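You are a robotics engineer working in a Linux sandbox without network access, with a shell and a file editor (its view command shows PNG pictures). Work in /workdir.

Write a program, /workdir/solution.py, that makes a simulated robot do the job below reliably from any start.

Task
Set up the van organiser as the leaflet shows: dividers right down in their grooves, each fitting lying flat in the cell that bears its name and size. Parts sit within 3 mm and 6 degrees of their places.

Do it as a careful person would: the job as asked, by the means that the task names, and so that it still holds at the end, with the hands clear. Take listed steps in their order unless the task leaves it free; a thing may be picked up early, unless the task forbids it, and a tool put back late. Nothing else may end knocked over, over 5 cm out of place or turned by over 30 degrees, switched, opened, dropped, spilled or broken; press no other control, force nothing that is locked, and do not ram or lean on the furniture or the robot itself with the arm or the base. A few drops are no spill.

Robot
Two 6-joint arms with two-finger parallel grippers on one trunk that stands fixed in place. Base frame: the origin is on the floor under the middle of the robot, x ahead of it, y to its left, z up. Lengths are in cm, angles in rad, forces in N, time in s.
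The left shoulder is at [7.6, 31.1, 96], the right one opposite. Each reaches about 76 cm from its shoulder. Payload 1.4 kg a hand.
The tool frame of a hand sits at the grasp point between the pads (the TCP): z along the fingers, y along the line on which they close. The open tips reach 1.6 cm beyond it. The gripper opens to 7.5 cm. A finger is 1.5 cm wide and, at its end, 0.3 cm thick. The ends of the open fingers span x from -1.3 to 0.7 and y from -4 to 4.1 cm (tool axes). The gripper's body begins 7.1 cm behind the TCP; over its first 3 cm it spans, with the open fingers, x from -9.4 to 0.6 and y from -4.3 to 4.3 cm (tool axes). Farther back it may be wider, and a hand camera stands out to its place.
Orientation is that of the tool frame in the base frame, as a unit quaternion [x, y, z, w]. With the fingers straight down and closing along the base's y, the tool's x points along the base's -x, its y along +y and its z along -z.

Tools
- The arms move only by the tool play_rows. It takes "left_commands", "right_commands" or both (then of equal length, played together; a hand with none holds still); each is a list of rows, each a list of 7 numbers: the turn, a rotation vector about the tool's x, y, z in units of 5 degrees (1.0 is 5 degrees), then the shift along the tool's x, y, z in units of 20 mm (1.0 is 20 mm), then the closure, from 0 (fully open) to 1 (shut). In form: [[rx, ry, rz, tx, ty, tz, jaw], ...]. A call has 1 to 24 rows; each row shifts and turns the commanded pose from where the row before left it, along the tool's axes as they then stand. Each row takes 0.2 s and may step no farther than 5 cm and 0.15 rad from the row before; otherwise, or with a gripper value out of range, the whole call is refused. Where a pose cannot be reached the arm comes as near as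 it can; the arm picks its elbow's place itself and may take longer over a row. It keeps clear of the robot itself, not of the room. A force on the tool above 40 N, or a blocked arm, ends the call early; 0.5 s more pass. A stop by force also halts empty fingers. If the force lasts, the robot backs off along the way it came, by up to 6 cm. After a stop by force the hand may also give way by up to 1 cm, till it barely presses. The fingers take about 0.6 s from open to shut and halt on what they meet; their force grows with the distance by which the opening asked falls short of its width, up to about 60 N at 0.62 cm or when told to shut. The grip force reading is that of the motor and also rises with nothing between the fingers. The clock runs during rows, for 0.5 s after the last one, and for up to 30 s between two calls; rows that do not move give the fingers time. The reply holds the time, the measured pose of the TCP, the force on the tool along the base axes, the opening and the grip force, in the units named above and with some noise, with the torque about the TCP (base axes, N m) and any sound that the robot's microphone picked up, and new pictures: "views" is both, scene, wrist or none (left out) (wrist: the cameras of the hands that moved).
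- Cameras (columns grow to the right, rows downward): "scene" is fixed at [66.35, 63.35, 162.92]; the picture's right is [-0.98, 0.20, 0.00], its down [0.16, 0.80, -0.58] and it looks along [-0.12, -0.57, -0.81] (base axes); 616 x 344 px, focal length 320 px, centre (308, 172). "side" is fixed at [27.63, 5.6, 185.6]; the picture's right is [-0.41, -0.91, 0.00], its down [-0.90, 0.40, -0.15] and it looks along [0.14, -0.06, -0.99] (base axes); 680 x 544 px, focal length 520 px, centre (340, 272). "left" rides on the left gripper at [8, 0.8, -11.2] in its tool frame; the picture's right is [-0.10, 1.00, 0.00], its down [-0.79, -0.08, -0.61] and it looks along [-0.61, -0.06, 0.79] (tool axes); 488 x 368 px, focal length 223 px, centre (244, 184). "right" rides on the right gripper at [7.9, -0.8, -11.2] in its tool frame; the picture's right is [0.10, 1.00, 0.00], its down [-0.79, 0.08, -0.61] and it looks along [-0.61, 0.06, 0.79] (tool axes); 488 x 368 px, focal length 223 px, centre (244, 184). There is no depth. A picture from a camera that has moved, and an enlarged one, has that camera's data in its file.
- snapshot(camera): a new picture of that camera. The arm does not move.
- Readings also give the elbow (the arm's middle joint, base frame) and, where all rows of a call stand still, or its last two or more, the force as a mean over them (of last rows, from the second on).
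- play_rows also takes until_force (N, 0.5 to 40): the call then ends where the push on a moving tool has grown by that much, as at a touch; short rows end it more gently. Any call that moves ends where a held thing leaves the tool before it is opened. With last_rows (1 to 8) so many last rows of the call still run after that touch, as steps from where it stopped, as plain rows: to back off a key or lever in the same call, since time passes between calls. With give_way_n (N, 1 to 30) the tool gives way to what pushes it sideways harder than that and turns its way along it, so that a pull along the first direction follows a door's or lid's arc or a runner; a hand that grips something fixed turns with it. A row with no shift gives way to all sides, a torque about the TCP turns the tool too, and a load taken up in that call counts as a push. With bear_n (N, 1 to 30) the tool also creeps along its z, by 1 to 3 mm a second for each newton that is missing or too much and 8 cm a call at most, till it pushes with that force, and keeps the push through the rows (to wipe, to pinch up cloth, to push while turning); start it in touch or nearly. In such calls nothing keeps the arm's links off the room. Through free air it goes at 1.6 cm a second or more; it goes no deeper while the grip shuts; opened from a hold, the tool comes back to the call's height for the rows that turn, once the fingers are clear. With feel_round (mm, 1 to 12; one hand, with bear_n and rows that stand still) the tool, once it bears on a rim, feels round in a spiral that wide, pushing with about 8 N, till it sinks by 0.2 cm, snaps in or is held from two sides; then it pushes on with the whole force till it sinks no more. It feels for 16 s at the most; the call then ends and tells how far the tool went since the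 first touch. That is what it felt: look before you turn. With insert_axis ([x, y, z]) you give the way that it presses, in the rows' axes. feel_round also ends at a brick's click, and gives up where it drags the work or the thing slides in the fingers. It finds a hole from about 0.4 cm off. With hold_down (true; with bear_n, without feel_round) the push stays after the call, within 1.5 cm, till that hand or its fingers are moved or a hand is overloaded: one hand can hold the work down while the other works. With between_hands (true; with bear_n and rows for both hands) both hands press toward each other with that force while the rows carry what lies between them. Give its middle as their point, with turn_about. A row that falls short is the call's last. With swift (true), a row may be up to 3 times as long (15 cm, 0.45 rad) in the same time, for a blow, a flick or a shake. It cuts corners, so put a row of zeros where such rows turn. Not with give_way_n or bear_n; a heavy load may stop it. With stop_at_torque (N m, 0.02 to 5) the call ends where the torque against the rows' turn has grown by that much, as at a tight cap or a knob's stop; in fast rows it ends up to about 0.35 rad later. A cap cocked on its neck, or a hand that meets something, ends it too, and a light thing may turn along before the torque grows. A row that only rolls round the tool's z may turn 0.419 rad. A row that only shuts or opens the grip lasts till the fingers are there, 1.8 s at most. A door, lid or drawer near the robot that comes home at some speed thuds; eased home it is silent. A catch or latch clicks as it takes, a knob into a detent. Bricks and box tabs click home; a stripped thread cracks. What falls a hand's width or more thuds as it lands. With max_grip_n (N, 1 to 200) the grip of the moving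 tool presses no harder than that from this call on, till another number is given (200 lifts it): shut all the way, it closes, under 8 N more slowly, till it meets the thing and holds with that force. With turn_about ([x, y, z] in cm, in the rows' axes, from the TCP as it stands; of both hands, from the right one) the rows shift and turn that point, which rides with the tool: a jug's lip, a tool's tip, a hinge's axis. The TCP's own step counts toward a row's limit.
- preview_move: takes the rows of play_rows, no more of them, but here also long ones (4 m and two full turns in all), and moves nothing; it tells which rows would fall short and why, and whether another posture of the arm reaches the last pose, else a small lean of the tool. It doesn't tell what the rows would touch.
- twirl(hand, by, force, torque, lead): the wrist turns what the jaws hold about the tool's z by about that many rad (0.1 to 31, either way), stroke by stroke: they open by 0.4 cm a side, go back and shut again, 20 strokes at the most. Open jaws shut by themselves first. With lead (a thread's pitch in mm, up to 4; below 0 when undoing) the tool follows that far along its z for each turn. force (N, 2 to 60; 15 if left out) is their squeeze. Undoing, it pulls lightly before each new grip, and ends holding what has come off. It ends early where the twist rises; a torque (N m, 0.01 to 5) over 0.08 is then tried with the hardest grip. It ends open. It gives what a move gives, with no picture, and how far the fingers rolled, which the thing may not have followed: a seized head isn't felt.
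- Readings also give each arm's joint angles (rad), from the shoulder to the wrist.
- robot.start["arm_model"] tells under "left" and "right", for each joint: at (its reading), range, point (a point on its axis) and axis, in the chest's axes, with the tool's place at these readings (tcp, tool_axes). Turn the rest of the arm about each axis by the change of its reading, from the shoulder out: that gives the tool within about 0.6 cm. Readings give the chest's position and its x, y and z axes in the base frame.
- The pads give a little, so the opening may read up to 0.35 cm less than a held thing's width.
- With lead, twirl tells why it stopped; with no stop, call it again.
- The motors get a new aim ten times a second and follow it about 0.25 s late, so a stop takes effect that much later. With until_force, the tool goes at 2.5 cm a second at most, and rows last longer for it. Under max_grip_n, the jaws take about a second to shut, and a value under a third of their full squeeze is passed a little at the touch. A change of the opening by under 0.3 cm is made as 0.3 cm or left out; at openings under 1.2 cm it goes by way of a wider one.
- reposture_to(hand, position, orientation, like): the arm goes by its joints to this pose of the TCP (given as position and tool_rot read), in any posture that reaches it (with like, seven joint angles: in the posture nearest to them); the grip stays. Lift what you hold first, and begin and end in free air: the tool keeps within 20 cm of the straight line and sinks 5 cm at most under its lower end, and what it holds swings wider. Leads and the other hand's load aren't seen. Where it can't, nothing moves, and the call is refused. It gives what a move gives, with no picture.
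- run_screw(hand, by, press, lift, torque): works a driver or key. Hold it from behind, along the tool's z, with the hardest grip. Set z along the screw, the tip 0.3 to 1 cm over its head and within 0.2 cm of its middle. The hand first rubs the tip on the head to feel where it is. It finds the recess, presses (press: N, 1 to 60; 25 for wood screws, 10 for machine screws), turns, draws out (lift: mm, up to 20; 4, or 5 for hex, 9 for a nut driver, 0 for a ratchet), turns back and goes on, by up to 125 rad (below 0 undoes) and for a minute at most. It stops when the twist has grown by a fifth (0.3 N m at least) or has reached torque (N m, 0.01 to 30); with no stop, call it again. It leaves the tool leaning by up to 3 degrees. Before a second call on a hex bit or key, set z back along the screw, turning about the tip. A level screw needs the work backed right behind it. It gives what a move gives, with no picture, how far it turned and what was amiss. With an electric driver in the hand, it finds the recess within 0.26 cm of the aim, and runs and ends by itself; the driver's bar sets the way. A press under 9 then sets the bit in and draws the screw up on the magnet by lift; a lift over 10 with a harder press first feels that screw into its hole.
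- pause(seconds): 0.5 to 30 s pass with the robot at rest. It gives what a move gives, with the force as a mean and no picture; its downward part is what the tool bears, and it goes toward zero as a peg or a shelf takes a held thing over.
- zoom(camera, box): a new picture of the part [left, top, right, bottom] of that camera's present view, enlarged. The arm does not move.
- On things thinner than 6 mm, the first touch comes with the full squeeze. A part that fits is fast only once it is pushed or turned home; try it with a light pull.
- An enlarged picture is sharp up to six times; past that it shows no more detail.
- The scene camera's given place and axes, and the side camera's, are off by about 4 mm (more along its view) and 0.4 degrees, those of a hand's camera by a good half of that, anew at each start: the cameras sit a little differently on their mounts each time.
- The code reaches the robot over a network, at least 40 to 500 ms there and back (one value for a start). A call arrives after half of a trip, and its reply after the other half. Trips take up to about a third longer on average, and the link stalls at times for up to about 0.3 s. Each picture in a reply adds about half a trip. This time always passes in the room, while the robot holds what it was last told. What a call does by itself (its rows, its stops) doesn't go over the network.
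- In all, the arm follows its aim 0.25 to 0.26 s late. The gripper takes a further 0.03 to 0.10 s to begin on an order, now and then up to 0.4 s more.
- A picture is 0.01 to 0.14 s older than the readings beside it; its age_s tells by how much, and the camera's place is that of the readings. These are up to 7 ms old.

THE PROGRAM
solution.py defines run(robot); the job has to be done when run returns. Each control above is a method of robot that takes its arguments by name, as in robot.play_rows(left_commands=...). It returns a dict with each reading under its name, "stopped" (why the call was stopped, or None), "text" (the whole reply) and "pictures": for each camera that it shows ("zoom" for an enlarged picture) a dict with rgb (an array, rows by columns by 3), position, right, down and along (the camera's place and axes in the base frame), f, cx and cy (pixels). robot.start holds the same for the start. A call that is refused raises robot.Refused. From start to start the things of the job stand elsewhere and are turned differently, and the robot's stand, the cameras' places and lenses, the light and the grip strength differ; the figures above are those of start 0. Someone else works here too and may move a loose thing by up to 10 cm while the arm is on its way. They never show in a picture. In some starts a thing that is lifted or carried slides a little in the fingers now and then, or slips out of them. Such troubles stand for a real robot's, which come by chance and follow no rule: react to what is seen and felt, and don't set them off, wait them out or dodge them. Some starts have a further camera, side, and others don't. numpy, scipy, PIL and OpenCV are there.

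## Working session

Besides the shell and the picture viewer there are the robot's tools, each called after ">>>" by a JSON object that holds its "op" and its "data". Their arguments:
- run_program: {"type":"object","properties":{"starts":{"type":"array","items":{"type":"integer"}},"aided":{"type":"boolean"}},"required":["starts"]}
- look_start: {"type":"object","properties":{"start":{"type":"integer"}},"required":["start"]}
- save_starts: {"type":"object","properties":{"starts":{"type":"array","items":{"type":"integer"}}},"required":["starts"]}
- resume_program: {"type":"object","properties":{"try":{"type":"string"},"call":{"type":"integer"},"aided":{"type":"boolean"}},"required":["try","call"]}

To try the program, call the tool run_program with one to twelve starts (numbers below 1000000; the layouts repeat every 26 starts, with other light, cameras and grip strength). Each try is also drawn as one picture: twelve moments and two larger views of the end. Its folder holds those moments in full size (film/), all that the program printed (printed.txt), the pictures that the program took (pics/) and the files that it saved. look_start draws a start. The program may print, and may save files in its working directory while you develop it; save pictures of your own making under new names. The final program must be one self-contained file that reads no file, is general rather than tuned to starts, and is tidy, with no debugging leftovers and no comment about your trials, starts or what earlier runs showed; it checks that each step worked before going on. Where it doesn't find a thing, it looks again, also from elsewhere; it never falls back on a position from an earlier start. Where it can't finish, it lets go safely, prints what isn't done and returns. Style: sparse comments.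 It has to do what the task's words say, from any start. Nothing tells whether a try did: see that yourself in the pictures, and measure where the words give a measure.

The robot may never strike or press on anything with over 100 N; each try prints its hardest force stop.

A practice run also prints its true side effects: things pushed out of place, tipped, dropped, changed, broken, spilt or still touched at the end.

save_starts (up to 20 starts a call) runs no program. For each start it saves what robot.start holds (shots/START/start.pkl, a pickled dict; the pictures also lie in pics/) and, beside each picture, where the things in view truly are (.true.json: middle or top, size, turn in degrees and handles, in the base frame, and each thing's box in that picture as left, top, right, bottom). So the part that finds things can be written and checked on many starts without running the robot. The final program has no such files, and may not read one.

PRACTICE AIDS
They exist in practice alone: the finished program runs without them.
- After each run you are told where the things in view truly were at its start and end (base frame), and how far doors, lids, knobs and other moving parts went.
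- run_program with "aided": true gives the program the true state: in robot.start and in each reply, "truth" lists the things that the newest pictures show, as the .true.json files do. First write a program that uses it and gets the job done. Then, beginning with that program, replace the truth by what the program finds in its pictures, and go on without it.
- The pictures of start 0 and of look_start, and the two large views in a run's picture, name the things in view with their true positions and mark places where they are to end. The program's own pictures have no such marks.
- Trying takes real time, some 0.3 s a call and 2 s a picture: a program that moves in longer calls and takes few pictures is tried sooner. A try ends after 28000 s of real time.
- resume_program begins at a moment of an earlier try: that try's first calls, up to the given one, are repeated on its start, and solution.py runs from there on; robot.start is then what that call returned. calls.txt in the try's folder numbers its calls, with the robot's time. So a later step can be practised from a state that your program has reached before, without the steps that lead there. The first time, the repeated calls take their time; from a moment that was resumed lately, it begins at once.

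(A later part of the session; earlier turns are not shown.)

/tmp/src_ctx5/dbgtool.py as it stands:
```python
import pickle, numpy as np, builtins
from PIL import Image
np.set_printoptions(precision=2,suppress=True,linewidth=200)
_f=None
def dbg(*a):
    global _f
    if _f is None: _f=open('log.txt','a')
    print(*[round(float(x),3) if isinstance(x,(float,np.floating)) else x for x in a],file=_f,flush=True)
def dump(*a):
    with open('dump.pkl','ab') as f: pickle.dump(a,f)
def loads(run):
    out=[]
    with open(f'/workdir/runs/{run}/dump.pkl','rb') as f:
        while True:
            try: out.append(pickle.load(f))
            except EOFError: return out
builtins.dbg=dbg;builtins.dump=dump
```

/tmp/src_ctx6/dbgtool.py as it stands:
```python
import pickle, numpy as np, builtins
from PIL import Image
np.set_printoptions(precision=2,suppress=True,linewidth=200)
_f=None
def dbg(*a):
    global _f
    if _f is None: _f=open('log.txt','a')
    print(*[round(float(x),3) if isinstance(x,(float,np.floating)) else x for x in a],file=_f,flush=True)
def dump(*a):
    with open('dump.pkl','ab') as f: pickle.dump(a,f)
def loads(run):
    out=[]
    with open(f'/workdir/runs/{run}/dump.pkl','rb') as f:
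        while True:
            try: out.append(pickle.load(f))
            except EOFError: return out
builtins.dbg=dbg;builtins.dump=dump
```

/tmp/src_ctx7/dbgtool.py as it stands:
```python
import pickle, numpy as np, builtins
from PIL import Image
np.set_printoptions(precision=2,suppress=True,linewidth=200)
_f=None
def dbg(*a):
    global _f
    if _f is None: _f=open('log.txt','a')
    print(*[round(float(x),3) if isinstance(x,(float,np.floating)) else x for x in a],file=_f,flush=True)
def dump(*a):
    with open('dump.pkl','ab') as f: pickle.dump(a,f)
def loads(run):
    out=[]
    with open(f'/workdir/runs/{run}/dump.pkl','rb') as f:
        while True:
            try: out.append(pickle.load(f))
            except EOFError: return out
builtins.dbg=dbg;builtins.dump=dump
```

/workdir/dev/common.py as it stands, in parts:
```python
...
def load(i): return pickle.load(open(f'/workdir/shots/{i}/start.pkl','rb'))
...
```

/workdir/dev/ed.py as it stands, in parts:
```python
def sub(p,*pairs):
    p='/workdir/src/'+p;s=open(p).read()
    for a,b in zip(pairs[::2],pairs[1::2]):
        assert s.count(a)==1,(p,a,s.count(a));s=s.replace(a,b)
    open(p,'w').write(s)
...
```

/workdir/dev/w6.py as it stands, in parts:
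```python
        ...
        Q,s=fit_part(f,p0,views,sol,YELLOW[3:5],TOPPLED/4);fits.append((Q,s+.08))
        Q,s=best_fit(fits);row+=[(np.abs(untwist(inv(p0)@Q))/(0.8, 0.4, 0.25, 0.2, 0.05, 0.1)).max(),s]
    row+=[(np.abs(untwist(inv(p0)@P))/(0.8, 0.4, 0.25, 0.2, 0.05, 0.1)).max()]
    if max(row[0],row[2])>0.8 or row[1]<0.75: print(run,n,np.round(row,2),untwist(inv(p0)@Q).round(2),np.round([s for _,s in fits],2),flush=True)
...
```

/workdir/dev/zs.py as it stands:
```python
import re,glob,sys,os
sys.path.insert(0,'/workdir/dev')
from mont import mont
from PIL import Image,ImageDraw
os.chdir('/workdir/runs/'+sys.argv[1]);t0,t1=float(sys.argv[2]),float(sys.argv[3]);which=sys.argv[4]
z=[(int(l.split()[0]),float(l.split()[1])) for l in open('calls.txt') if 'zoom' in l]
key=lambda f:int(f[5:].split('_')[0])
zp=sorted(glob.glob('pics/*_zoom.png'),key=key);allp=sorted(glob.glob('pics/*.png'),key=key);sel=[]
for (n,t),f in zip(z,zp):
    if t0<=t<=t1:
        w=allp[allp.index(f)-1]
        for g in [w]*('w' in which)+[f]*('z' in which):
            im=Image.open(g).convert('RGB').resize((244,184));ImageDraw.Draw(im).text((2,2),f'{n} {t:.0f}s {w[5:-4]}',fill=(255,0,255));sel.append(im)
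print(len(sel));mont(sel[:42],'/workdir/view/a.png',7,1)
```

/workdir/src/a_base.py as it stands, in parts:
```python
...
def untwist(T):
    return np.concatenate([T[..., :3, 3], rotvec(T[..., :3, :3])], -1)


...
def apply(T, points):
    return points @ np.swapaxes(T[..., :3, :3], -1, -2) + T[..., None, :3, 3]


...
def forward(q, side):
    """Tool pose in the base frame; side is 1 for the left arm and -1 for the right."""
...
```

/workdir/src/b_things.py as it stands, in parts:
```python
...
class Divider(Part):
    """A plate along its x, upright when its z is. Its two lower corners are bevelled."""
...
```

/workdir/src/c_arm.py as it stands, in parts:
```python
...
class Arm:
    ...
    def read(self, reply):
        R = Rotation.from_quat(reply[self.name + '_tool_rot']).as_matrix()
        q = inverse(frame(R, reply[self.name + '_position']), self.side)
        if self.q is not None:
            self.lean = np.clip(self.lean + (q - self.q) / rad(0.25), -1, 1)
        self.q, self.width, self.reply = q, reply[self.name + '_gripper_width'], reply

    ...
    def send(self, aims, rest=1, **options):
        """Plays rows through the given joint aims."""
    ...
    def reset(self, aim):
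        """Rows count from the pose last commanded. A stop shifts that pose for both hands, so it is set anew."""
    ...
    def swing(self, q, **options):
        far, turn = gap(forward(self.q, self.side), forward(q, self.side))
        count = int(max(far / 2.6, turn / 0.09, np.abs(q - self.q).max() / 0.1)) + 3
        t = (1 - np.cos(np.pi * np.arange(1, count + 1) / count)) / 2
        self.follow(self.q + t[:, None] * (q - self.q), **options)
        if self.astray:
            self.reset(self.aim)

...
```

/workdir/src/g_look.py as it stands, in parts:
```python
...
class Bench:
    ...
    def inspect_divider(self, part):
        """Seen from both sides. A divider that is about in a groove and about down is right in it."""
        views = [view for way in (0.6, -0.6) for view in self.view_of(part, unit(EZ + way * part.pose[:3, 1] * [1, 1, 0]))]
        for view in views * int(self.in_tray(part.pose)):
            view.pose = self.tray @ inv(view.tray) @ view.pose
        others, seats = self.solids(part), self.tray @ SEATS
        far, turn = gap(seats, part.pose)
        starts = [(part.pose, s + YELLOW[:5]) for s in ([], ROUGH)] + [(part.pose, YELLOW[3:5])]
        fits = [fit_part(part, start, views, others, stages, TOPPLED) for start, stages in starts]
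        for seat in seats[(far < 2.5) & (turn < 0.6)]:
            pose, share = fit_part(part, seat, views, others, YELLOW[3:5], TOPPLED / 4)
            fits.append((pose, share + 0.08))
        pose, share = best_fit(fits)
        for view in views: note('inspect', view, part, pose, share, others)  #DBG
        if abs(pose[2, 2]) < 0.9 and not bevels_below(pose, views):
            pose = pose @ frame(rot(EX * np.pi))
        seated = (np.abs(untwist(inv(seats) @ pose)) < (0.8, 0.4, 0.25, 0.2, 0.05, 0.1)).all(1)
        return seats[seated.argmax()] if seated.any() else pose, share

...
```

```bash
cd /workdir && cat src/a_base.py | sed -n 60,149p && cat src/f_plan.py
```

```text
def untwist(T):
    return np.concatenate([T[..., :3, 3], rotvec(T[..., :3, :3])], -1)


def moved(T, shift):
    return frame(T[..., :3, :3], T[..., :3, 3] + shift)


def apply(T, points):
    return points @ np.swapaxes(T[..., :3, :3], -1, -2) + T[..., None, :3, 3]


def unit(v):
    return v / np.maximum(norm(v, axis=-1, keepdims=True), 1e-9)


def dot(a, b):
    return (a * b).sum(-1)


def between(A, B, t):
    """Poses on the straight way from A to B."""
    t = np.asarray(t, float)[..., None]
    turn = rotvec(A[:3, :3].T @ B[:3, :3])
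    return frame(A[:3, :3] @ rot(t * turn), A[:3, 3] + t * (B[:3, 3] - A[:3, 3]))


def gap(A, B):
    """Distance and angle between poses."""
    d = untwist(inv(A) @ B)
    return norm(d[..., :3], axis=-1), norm(d[..., 3:], axis=-1)


def box_distance(points, box):
    d = np.maximum(box[0] - points, points - box[1])
    return norm(np.maximum(d, 0), axis=-1) + np.minimum(d.max(-1), 0)


# ---------------------------------------------------------------- the arm's links

UPPER, FORE, BEND, WRIST = 26.4, np.hypot(6, 24.5), np.arctan2(6, 24.5), 7.4
LIMITS = np.array([[-2.58, 3.01], [-1.53, 2.05], [0.42, 3.05], [-1.535, 1.535], [0.04, 3.1], [-2.059, 2.059]])


def radial(angle):
    c, s = np.cos(angle), np.sin(angle)
    return np.stack([c, s, 0 * c], -1), np.stack([-s, c, 0 * c], -1)


def forward(q, side):
    """Tool pose in the base frame; side is 1 for the left arm and -1 for the right."""
    out, across = radial(-side * q[..., 0])
    _, q2, q3, q4, q5, q6 = np.moveaxis(q, -1, 0)[..., None]

    def link(angle):
        return out * np.sin(angle) + EZ * np.cos(angle)

    pitch = q2 + q3 + q4
    wrist = [6, 30 * side, 96] + 2 * out + UPPER * link(q2) + FORE * link(q2 + q3 - BEND) + WRIST * link(pitch)
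    z = link(pitch) * np.sin(q5) - side * np.cos(q5) * across
    x = link(pitch + np.pi / 2)
    x = x * np.cos(q6) - side * np.cross(z, x) * np.sin(q6)
    return frame(np.stack([x, np.cross(z, x), z], -1), wrist + 16.63 * z + 4.4 * x)


def inverse(T, side):
    x, z = T[..., :3, 0], T[..., :3, 2]
    wrist = T[..., :3, 3] - 16.63 * z - 4.4 * x - [6, 30 * side, 96]
    yaw = np.arctan2(wrist[..., 1], wrist[..., 0])
    out, across = radial(yaw)
    pitch = np.arctan2(dot(z, out), z[..., 2]) % (2 * np.pi)
    r = dot(wrist, out) - 2 - WRIST * np.sin(pitch)
    h = wrist[..., 2] - WRIST * np.cos(pitch)
    elbow = np.arccos(np.clip((r * r + h * h - UPPER ** 2 - FORE ** 2) / (2 * UPPER * FORE), -1, 1))
    q2 = np.arctan2(r, h) - np.arctan2(FORE * np.sin(elbow), UPPER + FORE * np.cos(elbow))
    x0 = out * np.cos(pitch)[..., None] - EZ * np.sin(pitch)[..., None]
    q5 = np.arccos(np.clip(-side * dot(z, across), -1, 1))
    q6 = -side * np.arctan2(dot(np.cross(x0, x), z), dot(x0, x))
    return np.stack([-side * yaw, q2, elbow + BEND, pitch - q2 - elbow - BEND, q5, q6], -1)


def joint_room(q):
    return np.minimum(q - LIMITS[:, 0], LIMITS[:, 1] - q).min(-1)


def stretch(q):
    """1 for a straight elbow, with which the arm is least exact, and about 0 for a well bent one."""
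    return np.exp((LIMITS[2, 0] - q[..., 2]) / 0.14)

from b_things import *  #DEV

# ---------------------------------------------------------------- planning

LIFT = 5.0


def grasp_costs(arm, grasps, pose, solids, spare=0.05, overlap=0.0):
    """The cost of each grasp on a part at this pose; infinite where the hand can't be there."""
    tools = pose @ grasps.pose
    back = moved(tools, 2.0 * grasps.away @ pose[:3, :3].T)
    q = arm.joints(tools)
    room, cost = joint_room(q), np.full(len(tools), np.inf)
    ok = np.nonzero(room > spare)[0]
    if len(ok):
        room[ok] = np.minimum(room[ok], joint_room(arm.joints(moved(tools[ok], EZ * (LIFT + 0.5)))))
        ok, free = ok[room[ok] > spare], np.ones(len(tools))
        for poses, play in ((tools, PLAY), (back, PLAY), (tools, PLAY / 4)):
            free[ok] = np.minimum(free[ok], hand_clearance(solids, poses[ok], grasps.span[ok] + play, arm.side, 1.0))
            ok = ok[free[ok] > -overlap]
        cost[ok] = 5 * np.exp(-free[ok] / 0.2) + 3 * np.exp(-room[ok] / 0.09) + 5 * stretch(q[ok]) ** 0.6
    return cost


class Move:
    def __init__(self, cost=np.inf, arm=None, grasp=None, place=None, detour=False):
        self.cost, self.arm, self.grasp, self.place, self.detour = cost, arm, grasp, place, detour


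def cheapest(cost, count):
    best = np.argsort(cost)[:count]
    return best[np.isfinite(np.take(cost, best))]


def wariness(part, arm, grasps):
    """The grasps' own cost, raised for those like any that has failed."""
    return grasps.cost + sum(4 * np.exp(-norm(grasps.pose[:, :3, :3] - pose[:3, :3], axis=(1, 2)) / 0.4)
                             for failed, pose in part.failed if failed is arm)


def beside_other_hand(part, arm, other):
    """The cost of each grasp for the room that it leaves to a hand that holds the part out."""
    g, cost = part.grasps, 0
    for back in (0, 3) * bool(other.load):
        room = clearance(other.solids(), part.pose @ moved(g.pose, back * g.away), hand_balls(2.2, arm.side))
        cost = cost + np.where(room > 0.1, 2 * np.exp(-np.abs(room) / 0.5), np.inf)
    return cost


def near_edge(part, poses):
    """About 1 for a part so near the bench's edge that it might go over if it fell."""
    return np.exp((BENCH[0, 0] + 7 - apply(poses, part.middle[None])[..., 0, 0]) / 2.5)


def plan_move(arms, part, target, solids, stages, direct):
    """The next move of a part: to its target if one grasp will do, else to the best of the stages on the way."""
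    g, first, last = part.grasps, {}, {}
    for arm, other in itertools.permutations(arms):
        pick = np.inf if arm.load else beside_other_hand(part, arm, other) + grasp_costs(arm, g, part.pose, solids)
        first[arm], last[arm] = (wariness(part, arm, g) + cost for cost in (pick, grasp_costs(arm, g, target, solids)))
    best = Move()
    for arm, turn in itertools.product(arms * direct, part.turns):
        i = cheapest(first[arm], 8000 // len(part.turns))
        cost = first[arm][i] + grasp_costs(arm, g[i], target @ turn, solids)
        if len(i) and cost.min() < best.cost:
            best = Move(cost.min(), arm, g[i[cost.argmin()]], target @ turn)
    picks = {arm: varied(g, first[arm]) for arm in arms}
    puts = {arm: varied(g, last[arm]) for arm in arms}
    if best.cost < 4.5 or (direct and not any(map(len, puts.values()))):
        return best
    for stage in stages:
        def options(choice, costs):
            for arm, turn in itertools.product(arms, part.turns):
                i = choice[arm]
                if len(i):
                    cost = costs[arm][i] + grasp_costs(arm, g[i], stage @ turn, solids)
                    yield Move(cost.min(), arm, g[i[cost.argmin()]], stage @ turn, True)

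        move = min(options(picks, first), key=lambda m: m.cost, default=Move())
        move.cost += 1 + 2.5 * part.detours + 2 * near_edge(part, stage)
        if move.cost + 1 < best.cost:
            move.cost += min([30] + [m.cost for m in options(puts, last)])
            best = min(best, move, key=lambda m: m.cost)
    return best


def add_grasps(arms, part, solids, rng):
    """More grasps for a fitting that is hard to get at, bred from the best of many."""
    g = part.sample_grasps(rng, 40000, bold=True)
    for step in 0.1 * 0.7 ** np.arange(7):
        cost = g.cost + np.min([grasp_costs(arm, g, part.pose, solids, -0.15, 0.5) for arm in arms], 0)
        best = g[varied(g, cost)]
        if len(best.cost):
            part.grasps += best
            genes = np.repeat(best.genes, 100, 0)
            g = best + part.make_grasps(genes + rng.normal(0, step, genes.shape) * (part.BOLD[1] - part.BOLD[0]))


def varied(grasps, cost, count=40):
    """Cheap grasps that differ from one another."""
    chosen, cost = [], cost.copy()
    while len(chosen) < count and np.isfinite(cost.min()):
        i = cost.argmin()
        chosen.append(i)
        unlike = norm(grasps.pose[:, :3, :3] - grasps.pose[i, :3, :3], axis=(1, 2))
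        cost += 1.5 * np.exp(-unlike / 0.4)
        cost[i] = np.inf
    return np.array(chosen, int)


def free_places(part, solids, arms, tray, rng, count=70):
    """Places where a fitting can lie for a while, those that both hands reach well first."""
    x, y = grid(np.arange(-14.5, 8, 1.0), np.arange(-38, 39, 1.0))
    outside = (np.abs(x) > HALF_X + 2) | (np.abs(y) > HALF_Y + 2)
    spots = np.c_[x, y, 0 * x][outside]
    cells = apply(tray, np.array([[-ROW, -y, FLOOR] for y, _ in CELLS.values()]))
    spots = np.r_[spots[rng.integers(len(spots), size=1500)], np.repeat(cells, 25, 0)]
    R = rot(np.outer(rng.integers(24, size=len(spots)) * np.pi / 12, EZ))
    poses = frame(R, spots + EZ * part.radius - R @ part.middle)
    standing = [s for s in solids if s.bounds[1, 2] > FLOOR + 0.05]
    room = clearance(standing, poses, part.balls)
    poses = poses[(room > 0.6) & (poses[:, 0, 3] > BOARD[0, 0] + (6 if part.kind == 'coupling' else 1.8))]
    far = np.max([norm(poses[:, :2, 3] - arm.shoulder[:2], axis=1) for arm in arms], 0)
    near = np.min([norm(poses[:, :2, 3] - arm.shoulder[:2], axis=1) for arm in arms], 0)
    cost = np.where(np.arange(len(far)) % 3, far, near + 15) + 6 * near_edge(part, poses) + rng.normal(0, 4, len(far))
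    return poses[cheapest(cost, count)]


def plan_handover(giver, taker, solids, rng, count=6000):
    """Joints at which one hand holds a divider upright in the air, within easy reach of the other."""
    yaw, tilt = rng.normal(0, 0.5, count) + np.pi * rng.integers(2, size=count), rng.normal(0, 0.25, count)
    R = rot(np.outer(yaw, EZ)) @ rot(np.outer(tilt, EX))
    poses = frame(R, rng.uniform((-13, -22, 11), (2, 22, 19), (count, 3)))
    tools = poses @ inv(giver.grip)
    q = giver.joints(tools)
    reach = np.max([joint_room(taker.joints(poses @ frame(tool_turn(flip, 0.25), 5 * EZ))) for flip in (0, np.pi)], 0)
    cost = 4 * np.exp(-joint_room(q) / 0.2) + 4 * np.exp(-reach / 0.2) + 4 * tilt ** 2 + 0.08 * poses[:, 2, 3]
    cost += 2 * giver.side * tools[:, 1, 2]
    ok = cheapest(np.where(np.minimum(joint_room(q), reach) > 0.1, cost, np.inf), 500)
    ok = ok[clearance(solids, tools[ok], hand_balls(7.5, giver.side), 3.0) > 2.5] if len(ok) else ok
    return q[ok[0]] if len(ok) else None


def viewpoint(arm, point, distance, solids, unlike=(), side_wanted=EZ):
    """Joints from which the camera looks at a point, if possible from another side than the eyes in unlike."""
    slant, side, roll, ahead = grid(rad(np.arange(4, 62, 8)), rad(np.arange(0, 360, 30)), rad(np.arange(0, 360, 20)),
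                                    (0.25, 0.42))
    way = np.c_[np.sin(slant) * np.cos(side), np.sin(slant) * np.sin(side), np.cos(slant)]
    R = rot(np.cross(EZ, way) * (slant / np.sin(slant))[:, None]) @ rot(np.outer(roll, EZ)) @ DOWN
    tools = frame(R @ rot(np.outer(-ahead, EX)), point + distance * way) @ inv(arm.model.mount)
    q = arm.joints(tools)
    cost = 6 * (1 - way @ side_wanted) + 0.1 * norm(q - arm.q, axis=1) + 0.6 * (1 + tools[:, 2, 2]) - ahead + 0.1 * q[:, 5] ** 2
    cost += 8 * stretch(q) + sum(1.5 * np.exp(-(norm(way - unit(eye - point), axis=1) / 0.4) ** 2) for eye in unlike)
    ok = cheapest(np.where(joint_room(q) > 0.08, cost, np.inf), 900)
    ok = ok[clearance(solids, tools[ok], hand_balls(7.5, arm.side), 3.0) > 2.9] if len(ok) else ok
    return q[ok[0]] if len(ok) else None


def route(arm, goal, solids):
    """Joint poses by way of which the hand and its load get to the goal, with the more room the farther from the ends."""
    def spare(stops):
        path = arm.model.tool(np.vstack([np.linspace(a, b, 40) for a, b in zip([arm.q, *stops], stops)]))
        room = clearance(solids, path, arm.balls(), 2.5)
        way = np.r_[0, np.cumsum(norm(np.diff(path[:, :3, 3], axis=0), axis=1))]
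        wanted = np.minimum(room[0] + 0.12 * way, room[-1] + 0.12 * (way[-1] - way)).clip(None, 2.5) - 0.25
        return (room - wanted).min() - 9 * (room.min() < min(room[0] - 0.25, room[-1] - 0.25, 0.3))

    best = spare([goal]), [goal]
    tools = arm.model.tool(np.array([arm.q, goal]))
    for up, back in ((3, 0), (6, 0), (4, 6), (8, 6), (10, 0), (10, 12), (5, 14), (14, 8)):
        if best[0] > 0:
            break
        inward = unit((arm.shoulder - tools[:, :3, 3]) * [1, 1, 0])
        via = np.clip(arm.joints(moved(tools, EZ * up + back * inward)), LIMITS[:, 0] + 0.08, LIMITS[:, 1] - 0.08)
        for stops in ([via[0], goal], [via[1], goal], [*via, goal]):
            least = spare(stops)
            if least > min(best[0] + 0.05, 0) and best[0] <= 0:
                best = least, stops
    if best[0] < -0.3: dbg('TIGHT route', best[0], tools[:, :3, 3].ravel())  #DBG
    if best[0] < -9:
        raise Trouble('no free way for the hand')
    return best[1]
```

```bash
cd /workdir && grep -c "" runs/033_start163/calls.txt; awk '{print}' runs/033_start163/calls.txt | grep -n "17[0-4][0-9]\.[0-9]" | cut -c1-160 | head -60; grep -h "^LAG" runs/033_*/log.txt | wc -l; grep "^LAG" runs/033_*/log.txt | cut -c6-140
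```

```text
1129
896:896 1700.6 s zoom
897:897 1705.0 s play_rows
898:898 1706.0 s play_rows
899:899 1706.4 s zoom
900:900 1713.1 s play_rows
901:901 1714.0 s play_rows
902:902 1715.0 s play_rows
903:903 1715.5 s zoom
904:904 1718.2 s play_rows
905:905 1719.3 s play_rows
906:906 1720.3 s play_rows
907:907 1721.3 s play_rows
908:908 1722.2 s play_rows
909:909 1722.6 s zoom
910:910 1725.2 s play_rows
911:911 1726.1 s play_rows
912:912 1727.1 s play_rows
913:913 1728.0 s play_rows
914:914 1729.0 s play_rows
915:915 1730.0 s play_rows
916:916 1731.0 s play_rows
917:917 1732.0 s play_rows
918:918 1732.9 s play_rows
919:919 1733.9 s play_rows
920:920 1734.9 s play_rows
921:921 1736.0 s play_rows
922:922 1737.0 s play_rows
923:923 1738.3 s play_rows
924:924 1740.7 s play_rows
925:925 1742.7 s play_rows
926:926 1747.3 s play_rows
927:927 1749.2 s play_rows
27
033_start133/log.txt:LAG left [-0.12 -1.62 -3.96  2.71 -0.71  0.7 ] [0.01 1.05 0.82 0.82 1.65 0.38]
033_start153/log.txt:LAG left [ 0.25  2.89 -3.53  0.22  0.79 -0.96] [ 0.3   1.05  0.99  0.68  1.73 -1.82]
033_start153/log.txt:LAG left [-0.53  3.01 -3.63 -0.1   0.67  1.11] [0.22 1.13 0.97 0.27 1.91 0.56]
033_start153/log.txt:LAG left [-0.55  3.12 -3.95  0.14  0.7   1.31] [0.22 1.19 0.95 0.23 1.93 0.58]
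033_start153/log.txt:LAG left [-0.21  2.85 -3.8   2.41 -1.   -0.76] [0.22 1.27 0.9  0.2  1.93 0.58]
033_start153/log.txt:LAG left [-0.36 -0.97 -4.17  2.59 -0.83 -0.93] [0.22 1.18 0.88 0.32 1.91 0.58]
033_start153/log.txt:LAG left [-0.54 -0.94 -3.96  2.42 -1.03 -1.01] [0.22 1.12 0.77 0.49 1.91 0.58]
033_start153/log.txt:LAG left [ 0.09  3.56 -4.77  0.72  0.87  1.13] [1.03 1.31 0.64 0.2  1.77 1.81]
033_start155/log.txt:LAG left [ 0.1  -3.58  0.02 -0.1  -1.13 -0.84] [0.47 1.28 0.65 0.54 1.85 0.43]
033_start155/log.txt:LAG left [-0.39 -4.24  2.2  -0.74 -1.02 -0.93] [0.46 1.36 0.56 0.61 1.82 0.43]
033_start156/log.txt:LAG left [ 0.35  2.96 -3.57  1.68  0.88  1.05] [-0.24  1.4   0.63  0.42  1.33  0.73]
033_start156/log.txt:LAG left [ 0.1  -1.14 -3.96  2.71  0.65 -0.67] [-0.24  1.27  0.64  0.51  1.31  0.73]
033_start156/log.txt:LAG right [ 0.06  3.02 -4.28  3.24  0.92 -1.18] [-0.19  0.99  0.9   0.81  1.31  1.8 ]
033_start156/log.txt:LAG right [-0.59 -3.87  0.96  0.03 -1.43 -0.75] [0.89 1.23 0.71 0.46 2.09 0.72]
033_start157/log.txt:LAG left [-0.23 -3.59  0.73  0.31 -1.21  0.45] [0.68 1.3  0.61 0.57 2.05 0.53]
033_start157/log.txt:LAG right [-0.13 -3.72  0.76  0.41 -0.41 -0.55] [0.53 1.25 0.73 0.54 1.88 0.45]
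033_start157/log.txt:LAG right [ 0.6  -3.96  2.27 -0.63  0.95  0.08] [ 0.26  1.16  0.83  0.87  1.11 -1.31]
033_start157/log.txt:LAG right [ 0.14 -4.14  1.51  0.01  0.98  0.17] [-0.01  1.22  0.62  1.    1.99  1.38]
033_start157/log.txt:LAG right [ 0.56 -0.94  3.86 -1.04  1.14 -0.2 ] [-0.01  1.25  0.44  1.16  2.    1.38]
033_start157/log.txt:LAG right [ 0.32 -3.57  0.03  0.58  0.76  0.21] [0.05 1.16 0.83 0.5  1.69 0.22]
033_start157/log.txt:LAG right [ 0.61 -4.17  1.45 -0.31  1.04  0.55] [0.06 1.15 0.75 0.61 1.69 0.22]
033_start163/log.txt:LAG right [ 0.07 -4.09  1.54  0.11  0.11 -0.46] [0.15 1.31 0.6  0.52 1.78 0.36]
033_start163/log.txt:LAG right [ 0.48 -4.87  5.94 -1.48  0.72 -0.52] [0.15 1.32 0.42 0.66 1.78 0.36]
033_start163/log.txt:LAG left [-0.39  3.47 -3.92 -0.41 -1.32  0.95] [-0.1   1.19  0.93  0.15  1.33 -0.49]
033_start163/log.txt:LAG left [-0.34  4.25 -4.98  1.34 -1.14  0.89] [-0.12  1.3   0.9   0.08  1.31 -0.49]
033_start163/log.txt:LAG left [-0.17 -1.12 -3.55  2.19 -0.94  0.49] [-0.12  1.19  0.91  0.15  1.31 -0.49]
033_start164/log.txt:LAG left [-0.53 -4.16  3.14 -1.31 -0.76  0.66] [ 0.36  1.23  0.51  1.12  1.5  -0.6 ]
```

```bash
cd /workdir && cat > dev/w7.py <<'E'
from v3 import *
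def stream(run):
    with open(f'/workdir/runs/{run}/dump.pkl','rb') as f:
        while True:
            try: yield pickle.load(f)
            except EOFError: return
on=False;L=[]
for d in stream('033_start163'):
    if d[0]=='look': last=d
    if d[0]=='note' and d[6]==134: on=True;L.append(last);print(d[10][:3,3])
    elif on and d[0]=='look': L.append(d);break
for d in L: print(d[2],d[7][:3,3],forward(d[2],-1)[:3,3],(d[7]@inv(d[11]))[:3,3])
base=L[0][7]@inv(L[0][11])@inv(forward(L[0][2],-1))
Q=np.array([[0.15,1.37,0.67,0.37,1.78,0.37],[0.15,1.31,0.6,0.52,1.78,0.36],[0.15,1.32,0.42,0.66,1.78,0.36]])
lag=rad(np.array([[0]*6,[0.07,-4.09,1.54,0.11,0.11,-0.46],[0.48,-4.87,5.94,-1.48,0.72,-0.52]]))
print((base@forward(Q,-1))[:,:3,3]);print((base@forward(Q+lag,-1))[:,:3,3])
print((base@forward(np.linspace(Q[2],L[1][2],11),-1))[:,:3,3]);print(L[1][2].round(4).tolist())
E
python3 dev/w7.py; python3 dev/zs.py 033_start163 1720 1752 wz 2>&1 | tail -2
```

```text
[ 12.24 -23.78   0.94]
[0.14 1.34 0.64 0.44 1.77 0.36] [  0.49 -22.15   6.77] [ 70.85 -22.46  77.01] [ 14.03 -24.19   4.72]
[0.79 1.11 0.92 0.48 2.05 0.7 ] [-18.14   7.96  10.35] [52.79  9.93 81.05] [-4.44  9.02  8.57]
[[ 14.26 -23.86   2.66]
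 [ 13.74 -23.88   7.15]
 [ 14.2  -23.69  11.6 ]]
[[ 14.26 -23.86   2.66]
 [ 13.92 -23.75  10.64]
 [ 13.56 -23.46  13.35]]
[[ 14.2  -23.69  11.6 ]
 [ 13.23 -19.92  11.17]
 [ 12.02 -16.25  10.74]
 [ 10.56 -12.7   10.3 ]
 [  8.88  -9.27   9.86]
 [  6.99  -6.     9.41]
 [  4.89  -2.88   8.96]
 [  2.61   0.05   8.51]
 [  0.16   2.8    8.06]
 [ -2.45   5.35   7.61]
 [ -5.19   7.68   7.17]]
[0.7911, 1.1129, 0.9243, 0.4771, 2.0524, 0.6969]
2
```

```bash
cd /workdir && python3 - <<'E'
import sys;sys.path.insert(0,'dev')
from ed import *
sub('g_look.py',"""        seated = (np.abs(untwist(inv(seats) @ pose)) < (0.8, 0.4, 0.25, 0.2, 0.05, 0.1)).all(1)
""","""        top = Divider.HALF * [[1, 0, 1], [-1, 0, 1]]
        off = apply(inv(seats) @ pose, top) - top + 0.12 * EZ
        seated = (np.abs(off) < (0.8, 0.35, 0.45)).all((1, 2)) & (gap(seats, pose)[1] < 0.4)
""","""Seen from both sides. A divider that is about in a groove and about down is right in it.""","""Seen from both sides. A divider whose top edge is along a groove's top is right down in it.""")
s=open('dev/w6.py').read()
s=s.replace("(np.abs(untwist(inv(p0)@Q))/(0.8, 0.4, 0.25, 0.2, 0.05, 0.1)).max()","crit(p0,Q)").replace("(np.abs(untwist(inv(p0)@P))/(0.8, 0.4, 0.25, 0.2, 0.05, 0.1)).max()","crit(p0,P)")
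s=s.replace("R=[]\n","""R=[]
def crit(p0,Q):
    top = Divider.HALF * [[1, 0, 1], [-1, 0, 1]]
    return max((np.abs(apply(inv(p0)@Q,top)-top+0.12*EZ)/(0.8,.35,.45)).max(),gap(p0,Q)[1]/.4)
""")
open('dev/w6.py','w').write(s)
E
cat > solution.py <<'E'
import sys; sys.path[:0]=['/workdir/src','/workdir/dev']
from dbgtool import *
from h_job import *
def run(robot):
    a=Arm.__new__(Arm);a.robot,a.name,a.side=robot,'right',-1;a.closure=1.0;a.load=None;a.astray=False
    a.lag=rad([[-0.3, -2.6, -1.1, -1.3, -1.1, -0.9], [0.3, 1.4, 0.9, 1.15, 1.1, 0.9]]);a.lean=np.zeros(6);a.q=None;a.read(robot.start)
    print(a.q,robot.start['right_joint angles'] if 'right_joint angles' in robot.start else list(robot.start))
    a.aim=a.q+rad([0.48,-4.87,5.94,-1.48,0.72,-0.52])
    got=[];send=a.send;a.send=lambda aims,**k:got.extend(aims)
    a.swing(np.array([0.7911, 1.1129, 0.9243, 0.4771, 2.0524, 0.6969]));a.send=send
    for aim in got:
        send([aim],0,views='scene')
        T={t['name']:t for t in a.reply.get('truth',[])}
        print(a.q.round(3),np.degrees(a.aim-a.q).round(1),a.reply['right_position'],a.reply['right_wrist_force'],[(k,T[k]['centre']) for k in ('small elbow','van organiser') if k in T])
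E
(python3 dev/w6.py > /tmp/w6.txt 2>&1 &)
```

```text
(no output)
```

>>> {"op": "resume_program", "data": {"try": "033_start163", "call": 925, "aided": true}}

```text
start 163: the program ran to its end; ended at 1763 s after 18 calls; force stops 0; side effects: van small elbow is still touched; picture: runs/034_start163/film.png
truly, at the start (base frame, cm): large cross middle [38.9, -29.6, 74.2], turned 36.0 degrees; yellow divider middle [47.8, 42.0, 75.0], turned -90.0 degrees; large tee middle [40.2, -17.2, 74.5], turned 135.0 degrees; yellow divider middle [47.8, 38.6, 75.0], turned -90.0 degrees; large elbow middle [62.1, 33.8, 74.5], turned 122.0 degrees; yellow divider middle [47.8, 35.2, 75.0], turned -90.0 degrees; large coupling middle [40.8, -40.2, 74.5], turned -25.0 degrees; small coupling middle [74.8, 34.4, 73.0], turned 157.0 degrees; yellow divider middle [47.8, 31.8, 75.0], turned -90.0 degrees; small elbow middle [69.2, -23.5, 74.2], turned -103.0 degrees; yellow divider middle [47.8, 28.4, 75.0], turned -90.0 degrees; small tee middle [62.3, -32.8, 74.2], turned -11.0 degrees; yellow divider middle [47.8, 25.0, 75.0], turned -90.0 degrees; small cross middle [55.3, -23.5, 74.2], turned -85.0 degrees; blue thermometer middle [64.8, 52.4, 74.3], turned -90.0 degrees; red thermometer middle [64.8, 59.6, 74.3], turned -90.0 degrees
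truly, at the end (base frame, cm): large cross middle [61.5, 13.7, 74.9], turned 1.0 degrees; yellow divider middle [51.4, 13.8, 75.4], turned -90.0 degrees; large tee middle [61.5, 3.3, 74.9], turned -90.0 degrees; yellow divider middle [51.3, 4.8, 75.4], turned -90.0 degrees; large elbow middle [61.4, -5.8, 74.9], turned -92.0 degrees; yellow divider middle [51.4, -4.2, 75.4], turned -90.0 degrees; large coupling middle [61.6, -13.3, 74.9], turned 1.0 degrees; small coupling middle [74.8, 34.4, 73.0], turned 157.0 degrees; yellow divider middle [61.4, 7.8, 75.4], turned -90.0 degrees; small elbow middle [52.0, 9.1, 80.3], turned -86.0 degrees; yellow divider middle [61.5, -1.1, 75.4], turned -90.0 degrees; small tee middle [51.4, 0.3, 74.6], turned -90.0 degrees; yellow divider middle [61.5, -10.2, 75.4], turned -90.0 degrees; small cross middle [51.4, -10.2, 74.6], turned -90.0 degrees; van organiser middle [56.4, 1.8, 75.2], turned -90.0 degrees; organiser kit board middle [55.3, 2.0, 73.2], turned -90.0 degrees
5.2])]
[0.24 1.29 0.45 0.63 1.82 0.4 ] [ 0.3 -2.2  2.8 -0.8  1.   1.2] [71.08, -16.86, 85.3] [7.6, 2.5, -0.8] [('small elbow', [67.9, -18.3, 83.0]), ('van organiser', [56.4, 1.8, 75.2])]
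[0.28 1.28 0.47 0.62 1.84 0.42] [ 0.1 -2.7  3.6 -1.1  1.1  1.2] [70.28, -14.06, 84.94] [-4.7, -1.5, -0.9] [('small elbow', [68.0, -15.3, 84.2]), ('van organiser', [56.4, 1.8, 75.2])]
[0.33 1.24 0.52 0.58 1.86 0.45] [ 0.2 -1.3  3.3  0.4  1.1  1.4] [69.92, -11.06, 86.47] [4.1, 1.2, 1.0] [('small elbow', [67.3, -12.5, 84.2]), ('van organiser', [56.4, 1.8, 75.2])]
[0.39 1.21 0.61 0.56 1.88 0.48] [-0.1 -0.4  0.6  0.7  1.   0.8] [67.89, -7.9, 85.4] [-8.1, -2.5, -1.5] [('small elbow', [66.0, -8.8, 84.4]), ('van organiser', [56.4, 1.8, 75.2])]
[0.44 1.18 0.66 0.53 1.9  0.5 ] [ 0.2 -0.1  0.   1.3  1.1  1.5] [66.43, -5.07, 85.16] [-3.9, -2.8, 0.3] [('small elbow', [65.0, -6.0, 84.5]), ('van organiser', [56.4, 1.8, 75.2])]
[0.5  1.17 0.69 0.52 1.92 0.54] [ 0.1 -0.6  1.3  0.9  1.4  1.3] [64.83, -1.74, 85.21] [1.9, 1.6, 0.3] [('small elbow', [63.4, -2.4, 84.5]), ('van organiser', [56.4, 1.8, 75.2])]
[0.56 1.16 0.72 0.51 1.96 0.57] [ 0.1 -0.9  1.8  0.6  1.   1.1] [62.95, 1.06, 84.82] [2.8, 3.6, 0.3] [('small elbow', [61.6, 0.3, 84.1]), ('van organiser', [56.4, 1.8, 75.2])]
[0.62 1.14 0.78 0.5  1.98 0.6 ] [ 0.2 -1.1  1.1  0.3  1.2  1.3] [60.65, 3.4, 83.85] [8.4, 5.7, 0.7] [('small elbow', [59.4, 2.7, 83.1]), ('van organiser', [56.4, 1.8, 75.2])]
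[0.66 1.14 0.79 0.5  2.   0.62] [ 0.4 -1.8  2.8 -0.3  1.2  1.3] [59.11, 5.61, 83.83] [6.7, 5.5, 0.3] [('small elbow', [57.8, 4.9, 83.0]), ('van organiser', [56.4, 1.8, 75.2])]
[0.7  1.13 0.83 0.49 2.01 0.65] [ 0.5 -2.1  2.6 -0.6  1.3  1.3] [57.2, 7.34, 83.16] [7.8, 5.9, -1.2] [('small elbow', [55.9, 6.7, 82.3]), ('van organiser', [56.4, 1.8, 75.2])]
[0.74 1.12 0.87 0.48 2.03 0.67] [ 0.5 -2.2  1.6 -0.6  1.2  1.1] [55.43, 8.4, 82.2] [10.5, 9.2, -1.1] [('small elbow', [54.1, 7.7, 81.3]), ('van organiser', [56.4, 1.8, 75.2])]
[0.76 1.12 0.91 0.47 2.04 0.68] [ 0.6 -2.4  1.  -0.8  1.4  1.2] [54.1, 9.12, 81.47] [11.7, 12.1, -1.7] [('small elbow', [52.8, 8.4, 80.5]), ('van organiser', [56.4, 1.8, 75.2])]
[0.78 1.11 0.91 0.47 2.05 0.69] [ 0.5 -2.6  1.4 -1.1  1.3  1.2] [53.33, 9.8, 81.38] [12.4, 11.4, -1.4] [('small elbow', [52.1, 9.1, 80.4]), ('van organiser', [56.4, 1.8, 75.2])]
[0.79 1.11 0.92 0.47 2.05 0.69] [ 0.7 -2.7  1.4 -1.   1.   1.2] [53.26, 9.79, 81.29] [10.9, 9.5, -2.1] [('small elbow', [52.0, 9.1, 80.3]), ('van organiser', [56.4, 1.8, 75.2])]
```

```bash
cd /workdir && head -8 runs/034_start163/printed.txt | cut -c1-250; cat /tmp/w6.txt; cat > solution.py <<'E'
import sys; sys.path[:0]=['/workdir/src','/workdir/dev']
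from dbgtool import *
from h_job import *
def run(robot):
    a=Arm.__new__(Arm);a.robot,a.name,a.side=robot,'right',-1;a.closure=1.0;a.load=None;a.astray=False
    a.lag=rad([[-0.3, -2.6, -1.1, -1.3, -1.1, -0.9], [0.3, 1.4, 0.9, 1.15, 1.1, 0.9]]);a.lean=np.zeros(6);a.q=None;a.read(robot.start)
    a.aim=a.q+rad([0.48,-4.87,5.94,-1.48,0.72,-0.52])
    a.swing(np.array([0.7911, 1.1129, 0.9243, 0.4771, 2.0524, 0.6969]),views='scene')
    T={t['name']:t for t in a.reply.get('truth',[])}
    print(a.q.round(3),np.degrees(a.aim-a.q).round(1),a.reply['right_position'],a.reply['right_wrist_force'],[(k,T[k]['centre']) for k in ('small elbow','van organiser') if k in T])
E
```

```text
[0.15 1.32 0.42 0.66 1.78 0.36] [0.152, 1.321, 0.0, 0.417, 0.663, 1.782, 0.361]
[0.15 1.39 0.29 0.73 1.78 0.36] [ 0.3 -6.3  8.2 -5.3  0.9  0.6] [71.49, -21.95, 83.72] [2.2, -0.4, -2.6] [('small elbow', [70.2, -23.1, 84.9]), ('van organiser', [56.4, 1.8, 75.2])]
[0.15 1.39 0.28 0.74 1.79 0.36] [ 0.5 -6.7  8.8 -5.6  0.9  0.9] [71.44, -21.98, 83.56] [6.2, 0.5, -3.9] [('small elbow', [68.8, -23.3, 82.7]), ('van organiser', [56.4, 1.8, 75.2])]
[0.17 1.33 0.39 0.68 1.8  0.37] [ 0.4 -3.8  3.5 -2.7  0.8  1. ] [71.27, -20.83, 83.86] [6.2, -0.6, -1.8] [('small elbow', [67.9, -22.3, 82.0]), ('van organiser', [56.4, 1.8, 75.2])]
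[0.2  1.33 0.38 0.68 1.81 0.38] [ 0.3 -4.1  5.4 -2.9  0.8  1.2] [71.36, -19.11, 84.6] [8.2, 0.7, -2.0] [('small elbow', [68.4, -20.5, 83.2]), ('van organiser', [56.4, 1.8, 75.2])]
[0.24 1.29 0.45 0.63 1.82 0.4 ] [ 0.3 -2.2  2.8 -0.8  1.   1.2] [71.08, -16.86, 85.3] [7.6, 2.5, -0.8] [('small elbow', [67.9, -18.3, 83.0]), ('van organiser', [56.4, 1.8, 75.2])]
[0.28 1.28 0.47 0.62 1.84 0.42] [ 0.1 -2.7  3.6 -1.1  1.1  1.2] [70.28, -14.06, 84.94] [-4.7, -1.5, -0.9] [('small elbow', [68.0, -15.3, 84.2]), ('van organiser', [56.4, 1.8, 75.2])]
[0.33 1.24 0.52 0.58 1.86 0.45] [ 0.2 -1.3  3.3  0.4  1.1  1.4] [69.92, -11.06, 86.47] [4.1, 1.2, 1.0] [('small elbow', [67.3, -12.5, 84.2]), ('van organiser', [56.4, 1.8, 75.2])]
033_start157 36 [0.1  1.06 1.1 ] [ 0.    0.02 -0.08 -0.   -0.    0.  ] [1.   1.   1.   1.06]
314 new 0 0.8582089552238805 old 1
```

>>> {"op": "resume_program", "data": {"try": "033_start163", "call": 925, "aided": true}}

```text
start 163: the program ran to its end; ended at 1748 s after 1 calls; force stops 0; side effects: van small elbow is still touched; picture: runs/035_start163/film.png
truly, at the start (base frame, cm): large cross middle [38.9, -29.6, 74.2], turned 36.0 degrees; yellow divider middle [47.8, 42.0, 75.0], turned -90.0 degrees; large tee middle [40.2, -17.2, 74.5], turned 135.0 degrees; yellow divider middle [47.8, 38.6, 75.0], turned -90.0 degrees; large elbow middle [62.1, 33.8, 74.5], turned 122.0 degrees; yellow divider middle [47.8, 35.2, 75.0], turned -90.0 degrees; large coupling middle [40.8, -40.2, 74.5], turned -25.0 degrees; small coupling middle [74.8, 34.4, 73.0], turned 157.0 degrees; yellow divider middle [47.8, 31.8, 75.0], turned -90.0 degrees; small elbow middle [69.2, -23.5, 74.2], turned -103.0 degrees; yellow divider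 middle [47.8, 28.4, 75.0], turned -90.0 degrees; small tee middle [62.3, -32.8, 74.2], turned -11.0 degrees; yellow divider middle [47.8, 25.0, 75.0], turned -90.0 degrees; small cross middle [55.3, -23.5, 74.2], turned -85.0 degrees; blue thermometer middle [64.8, 52.4, 74.3], turned -90.0 degrees; red thermometer middle [64.8, 59.6, 74.3], turned -90.0 degrees
truly, at the end (base frame, cm): large cross middle [56.1, 17.8, 74.9], turned 0.0 degrees; yellow divider middle [45.8, 17.9, 75.4], turned -90.0 degrees; large tee middle [56.0, 7.4, 74.9], turned -90.0 degrees; yellow divider middle [45.8, 9.0, 75.4], turned -90.0 degrees; large elbow middle [55.9, -1.7, 74.9], turned -92.0 degrees; yellow divider middle [45.9, 0.0, 75.4], turned -90.0 degrees; large coupling middle [56.0, -8.6, 74.9], turned 0.0 degrees; small coupling middle [74.8, 34.4, 73.0], turned 157.0 degrees; yellow divider middle [55.9, 12.0, 75.4], turned -90.0 degrees; small elbow middle [52.0, 0.8, 78.3], turned -91.0 degrees; yellow divider middle [55.9, 2.9, 75.4], turned -90.0 degrees; small tee middle [45.9, 4.4, 74.6], turned -90.0 degrees; yellow divider middle [56.0, -6.0, 75.4], turned -90.0 degrees; small cross middle [45.9, -6.0, 74.6], turned -90.0 degrees; van organiser middle [50.9, 5.9, 75.2], turned -90.0 degrees; organiser kit board middle [55.3, 2.0, 73.2], turned -90.0 degrees
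[0.73 1.09 0.96 0.48 2.21 0.66] [ 3.9 -1.4 -1.  -1.7 -7.7  3.1] [55.81, 4.1, 81.86] [-4.0, -15.0, -1.0] [('small elbow', [52.2, 0.6, 77.9]), ('van organiser', [50.9, 5.9, 75.2])]
```

```bash
cd /workdir && cat > solution.py <<'E'
import sys; sys.path[:0]=['/workdir/src','/workdir/dev']
from dbgtool import *
from h_job import *
def run(robot):
    a=Arm.__new__(Arm);a.robot,a.name,a.side=robot,'right',-1;a.closure=1.0;a.load=None;a.astray=False
    a.lag=rad([[-0.3, -2.6, -1.1, -1.3, -1.1, -0.9], [0.3, 1.4, 0.9, 1.15, 1.1, 0.9]]);a.lean=np.zeros(6);a.q=None;a.read(robot.start)
    a.aim=a.q+rad([0.48,-4.87,5.94,-1.48,0.72,-0.52])
    def show():
        a.send([],1,views='scene')
        T={t['name']:t for t in a.reply.get('truth',[])}
        print(a.q.round(3),np.degrees(a.aim-a.q).round(1),a.reply['right_position'],a.reply['right_wrist_force'],[(k,T[k]['centre']) for k in ('small elbow','van organiser') if k in T])
    show();a.reset(a.aim);show();q0=a.q.copy()
    goal=np.array([0.7911, 1.1129, 0.9243, 0.4771, 2.0524, 0.6969])
    a.swing(goal);show()
    for e in (0.5,0.43):
        q=q0.copy();d=e-q[2];q[1:4]+=np.array([-.5,1,-.5])*d
        a.swing(q);show();a.swing(goal);show()
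E
```

```text
(no output)
```

>>> {"op": "resume_program", "data": {"try": "033_start163", "call": 925, "aided": true}}

```text
start 163: the program ran to its end; ended at 1774 s after 13 calls; force stops 0; side effects: van small elbow is still touched; picture: runs/036_start163/film.png
truly, at the start (base frame, cm): large cross middle [38.9, -29.6, 74.2], turned 36.0 degrees; yellow divider middle [47.8, 42.0, 75.0], turned -90.0 degrees; large tee middle [40.2, -17.2, 74.5], turned 135.0 degrees; yellow divider middle [47.8, 38.6, 75.0], turned -90.0 degrees; large elbow middle [62.1, 33.8, 74.5], turned 122.0 degrees; yellow divider middle [47.8, 35.2, 75.0], turned -90.0 degrees; large coupling middle [40.8, -40.2, 74.5], turned -25.0 degrees; small coupling middle [74.8, 34.4, 73.0], turned 157.0 degrees; yellow divider middle [47.8, 31.8, 75.0], turned -90.0 degrees; small elbow middle [69.2, -23.5, 74.2], turned -103.0 degrees; yellow divider middle [47.8, 28.4, 75.0], turned -90.0 degrees; small tee middle [62.3, -32.8, 74.2], turned -11.0 degrees; yellow divider middle [47.8, 25.0, 75.0], turned -90.0 degrees; small cross middle [55.3, -23.5, 74.2], turned -85.0 degrees; blue thermometer middle [64.8, 52.4, 74.3], turned -90.0 degrees; red thermometer middle [64.8, 59.6, 74.3], turned -90.0 degrees
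truly, at the end (base frame, cm): large cross middle [54.9, 17.8, 74.9], turned 0.0 degrees; yellow divider middle [44.7, 18.0, 75.4], turned -90.0 degrees; large tee middle [54.9, 7.4, 74.9], turned -90.0 degrees; yellow divider middle [44.7, 8.9, 75.4], turned -90.0 degrees; large elbow middle [53.0, -0.5, 74.9], turned -92.0 degrees; yellow divider middle [44.7, 0.0, 75.4], turned -90.0 degrees; large coupling middle [54.9, -8.6, 74.9], turned 0.0 degrees; small coupling middle [74.8, 34.4, 73.0], turned 157.0 degrees; yellow divider middle [54.8, 12.0, 75.4], turned -90.0 degrees; small elbow middle [50.3, 9.1, 79.7], turned -89.0 degrees; yellow divider middle [54.8, 2.9, 75.4], turned -90.0 degrees; small tee middle [44.8, 4.3, 74.6], turned -90.0 degrees; yellow divider middle [54.7, -6.0, 75.4], turned -90.0 degrees; small cross middle [44.8, -6.1, 74.6], turned -90.0 degrees; van organiser middle [49.7, 5.9, 75.2], turned -90.0 degrees; organiser kit board middle [55.3, 2.0, 73.2], turned -90.0 degrees
[0.15 1.33 0.41 0.67 1.78 0.36] [ 0.5 -5.4  6.6 -2.1  0.8 -0.5] [71.29, -21.98, 83.53] [14.0, 1.3, -2.8] [('small elbow', [68.9, -23.3, 82.8]), ('van organiser', [56.4, 1.8, 75.2])]
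[0.15 1.26 0.54 0.62 1.78 0.36] [ 0.4 -1.4 -0.7  0.8  0.7 -0.5] [70.71, -22.03, 83.81] [-6.5, -1.3, -3.5] [('small elbow', [68.5, -23.3, 83.1]), ('van organiser', [56.4, 1.8, 75.2])]
[0.79 1.11 0.92 0.48 2.05 0.7 ] [ 0.4 -2.7  1.2 -1.6  1.   0.5] [52.85, 9.89, 81.1] [11.0, 10.9, -2.6] [('small elbow', [51.6, 9.2, 80.1]), ('van organiser', [56.4, 1.8, 75.2])]
[0.15 1.31 0.45 0.68 1.78 0.36] [-0.4 -0.6  2.  -1.2 -0.9 -0.8] [70.6, -21.86, 83.14] [6.4, 2.5, 0.3] [('small elbow', [68.4, -22.8, 82.5]), ('van organiser', [56.4, 1.8, 75.2])]
[0.79 1.11 0.96 0.47 2.05 0.7 ] [ 0.5 -2.5 -1.2 -1.   1.1  0.6] [52.31, 9.19, 79.91] [1.5, 0.1, -4.8] [('small elbow', [51.0, 8.4, 79.0]), ('van organiser', [52.7, 3.4, 75.2])]
[0.15 1.35 0.39 0.72 1.78 0.36] [-0.4 -0.9  1.9 -1.7 -0.8 -0.8] [70.23, -21.97, 82.12] [7.0, 1.5, 0.0] [('small elbow', [67.6, -23.0, 81.4])]
[0.81 1.1  0.96 0.48 2.09 0.7 ] [-0.5 -1.9 -1.1 -1.6 -1.1  0.5] [51.97, 9.59, 80.76] [-1.1, -0.3, -3.2] [('small elbow', [50.3, 9.1, 79.7]), ('van organiser', [49.7, 5.9, 75.2])]
```

```bash
cd /workdir && cat > solution.py <<'E'
import sys; sys.path[:0]=['/workdir/src','/workdir/dev']
from dbgtool import *
from h_job import *
def run(robot):
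    a=Arm.__new__(Arm);a.robot,a.name,a.side=robot,'right',-1;a.closure=1.0;a.load=None;a.astray=False
    a.lag=rad([[-0.3, -2.1, -0.9, -1.3, -1.1, -0.9], [0.3, 1.4, 0.9, 1.15, 1.1, 0.9]]);a.lean=np.zeros(6);a.q=None;a.read(robot.start)
    a.aim=a.q+rad([0.48,-4.87,5.94,-1.48,0.72,-0.52])
    def show(tag):
        T={t['name']:t for t in a.reply.get('truth',[])}
        e=np.array(T['small elbow']['centre']) if 'small elbow' in T else np.zeros(3)
        print(tag,'%.1f'%a.reply['clock'],np.round(a.reply['right_joint angles'],2),np.degrees(a.aim-a.q).round(1),a.reply['right_position'],(e-a.reply['right_position']).round(1),T.get('van organiser',{}).get('centre'))
    a.reset(a.aim);q0=a.q.copy();q0[1]-=0.2;q0[1:4]+=np.array([-.5,1,-.5])*(0.43-q0[2])
    goal=np.array([0.7911, 0.9129, 0.9243, 0.4771, 2.0524, 0.6969]);send=a.send
    for k in (3,5,7,9,11):
        a.swing(q0,views='scene');show('out')
        got=[];a.send=lambda aims,**kw:got.extend(aims)
        a.swing(goal);a.send=send
        send(got[:k],0,views='scene');show(k)
        send([],1,views='scene');show('  +')
E
```

```text
(no output)
```

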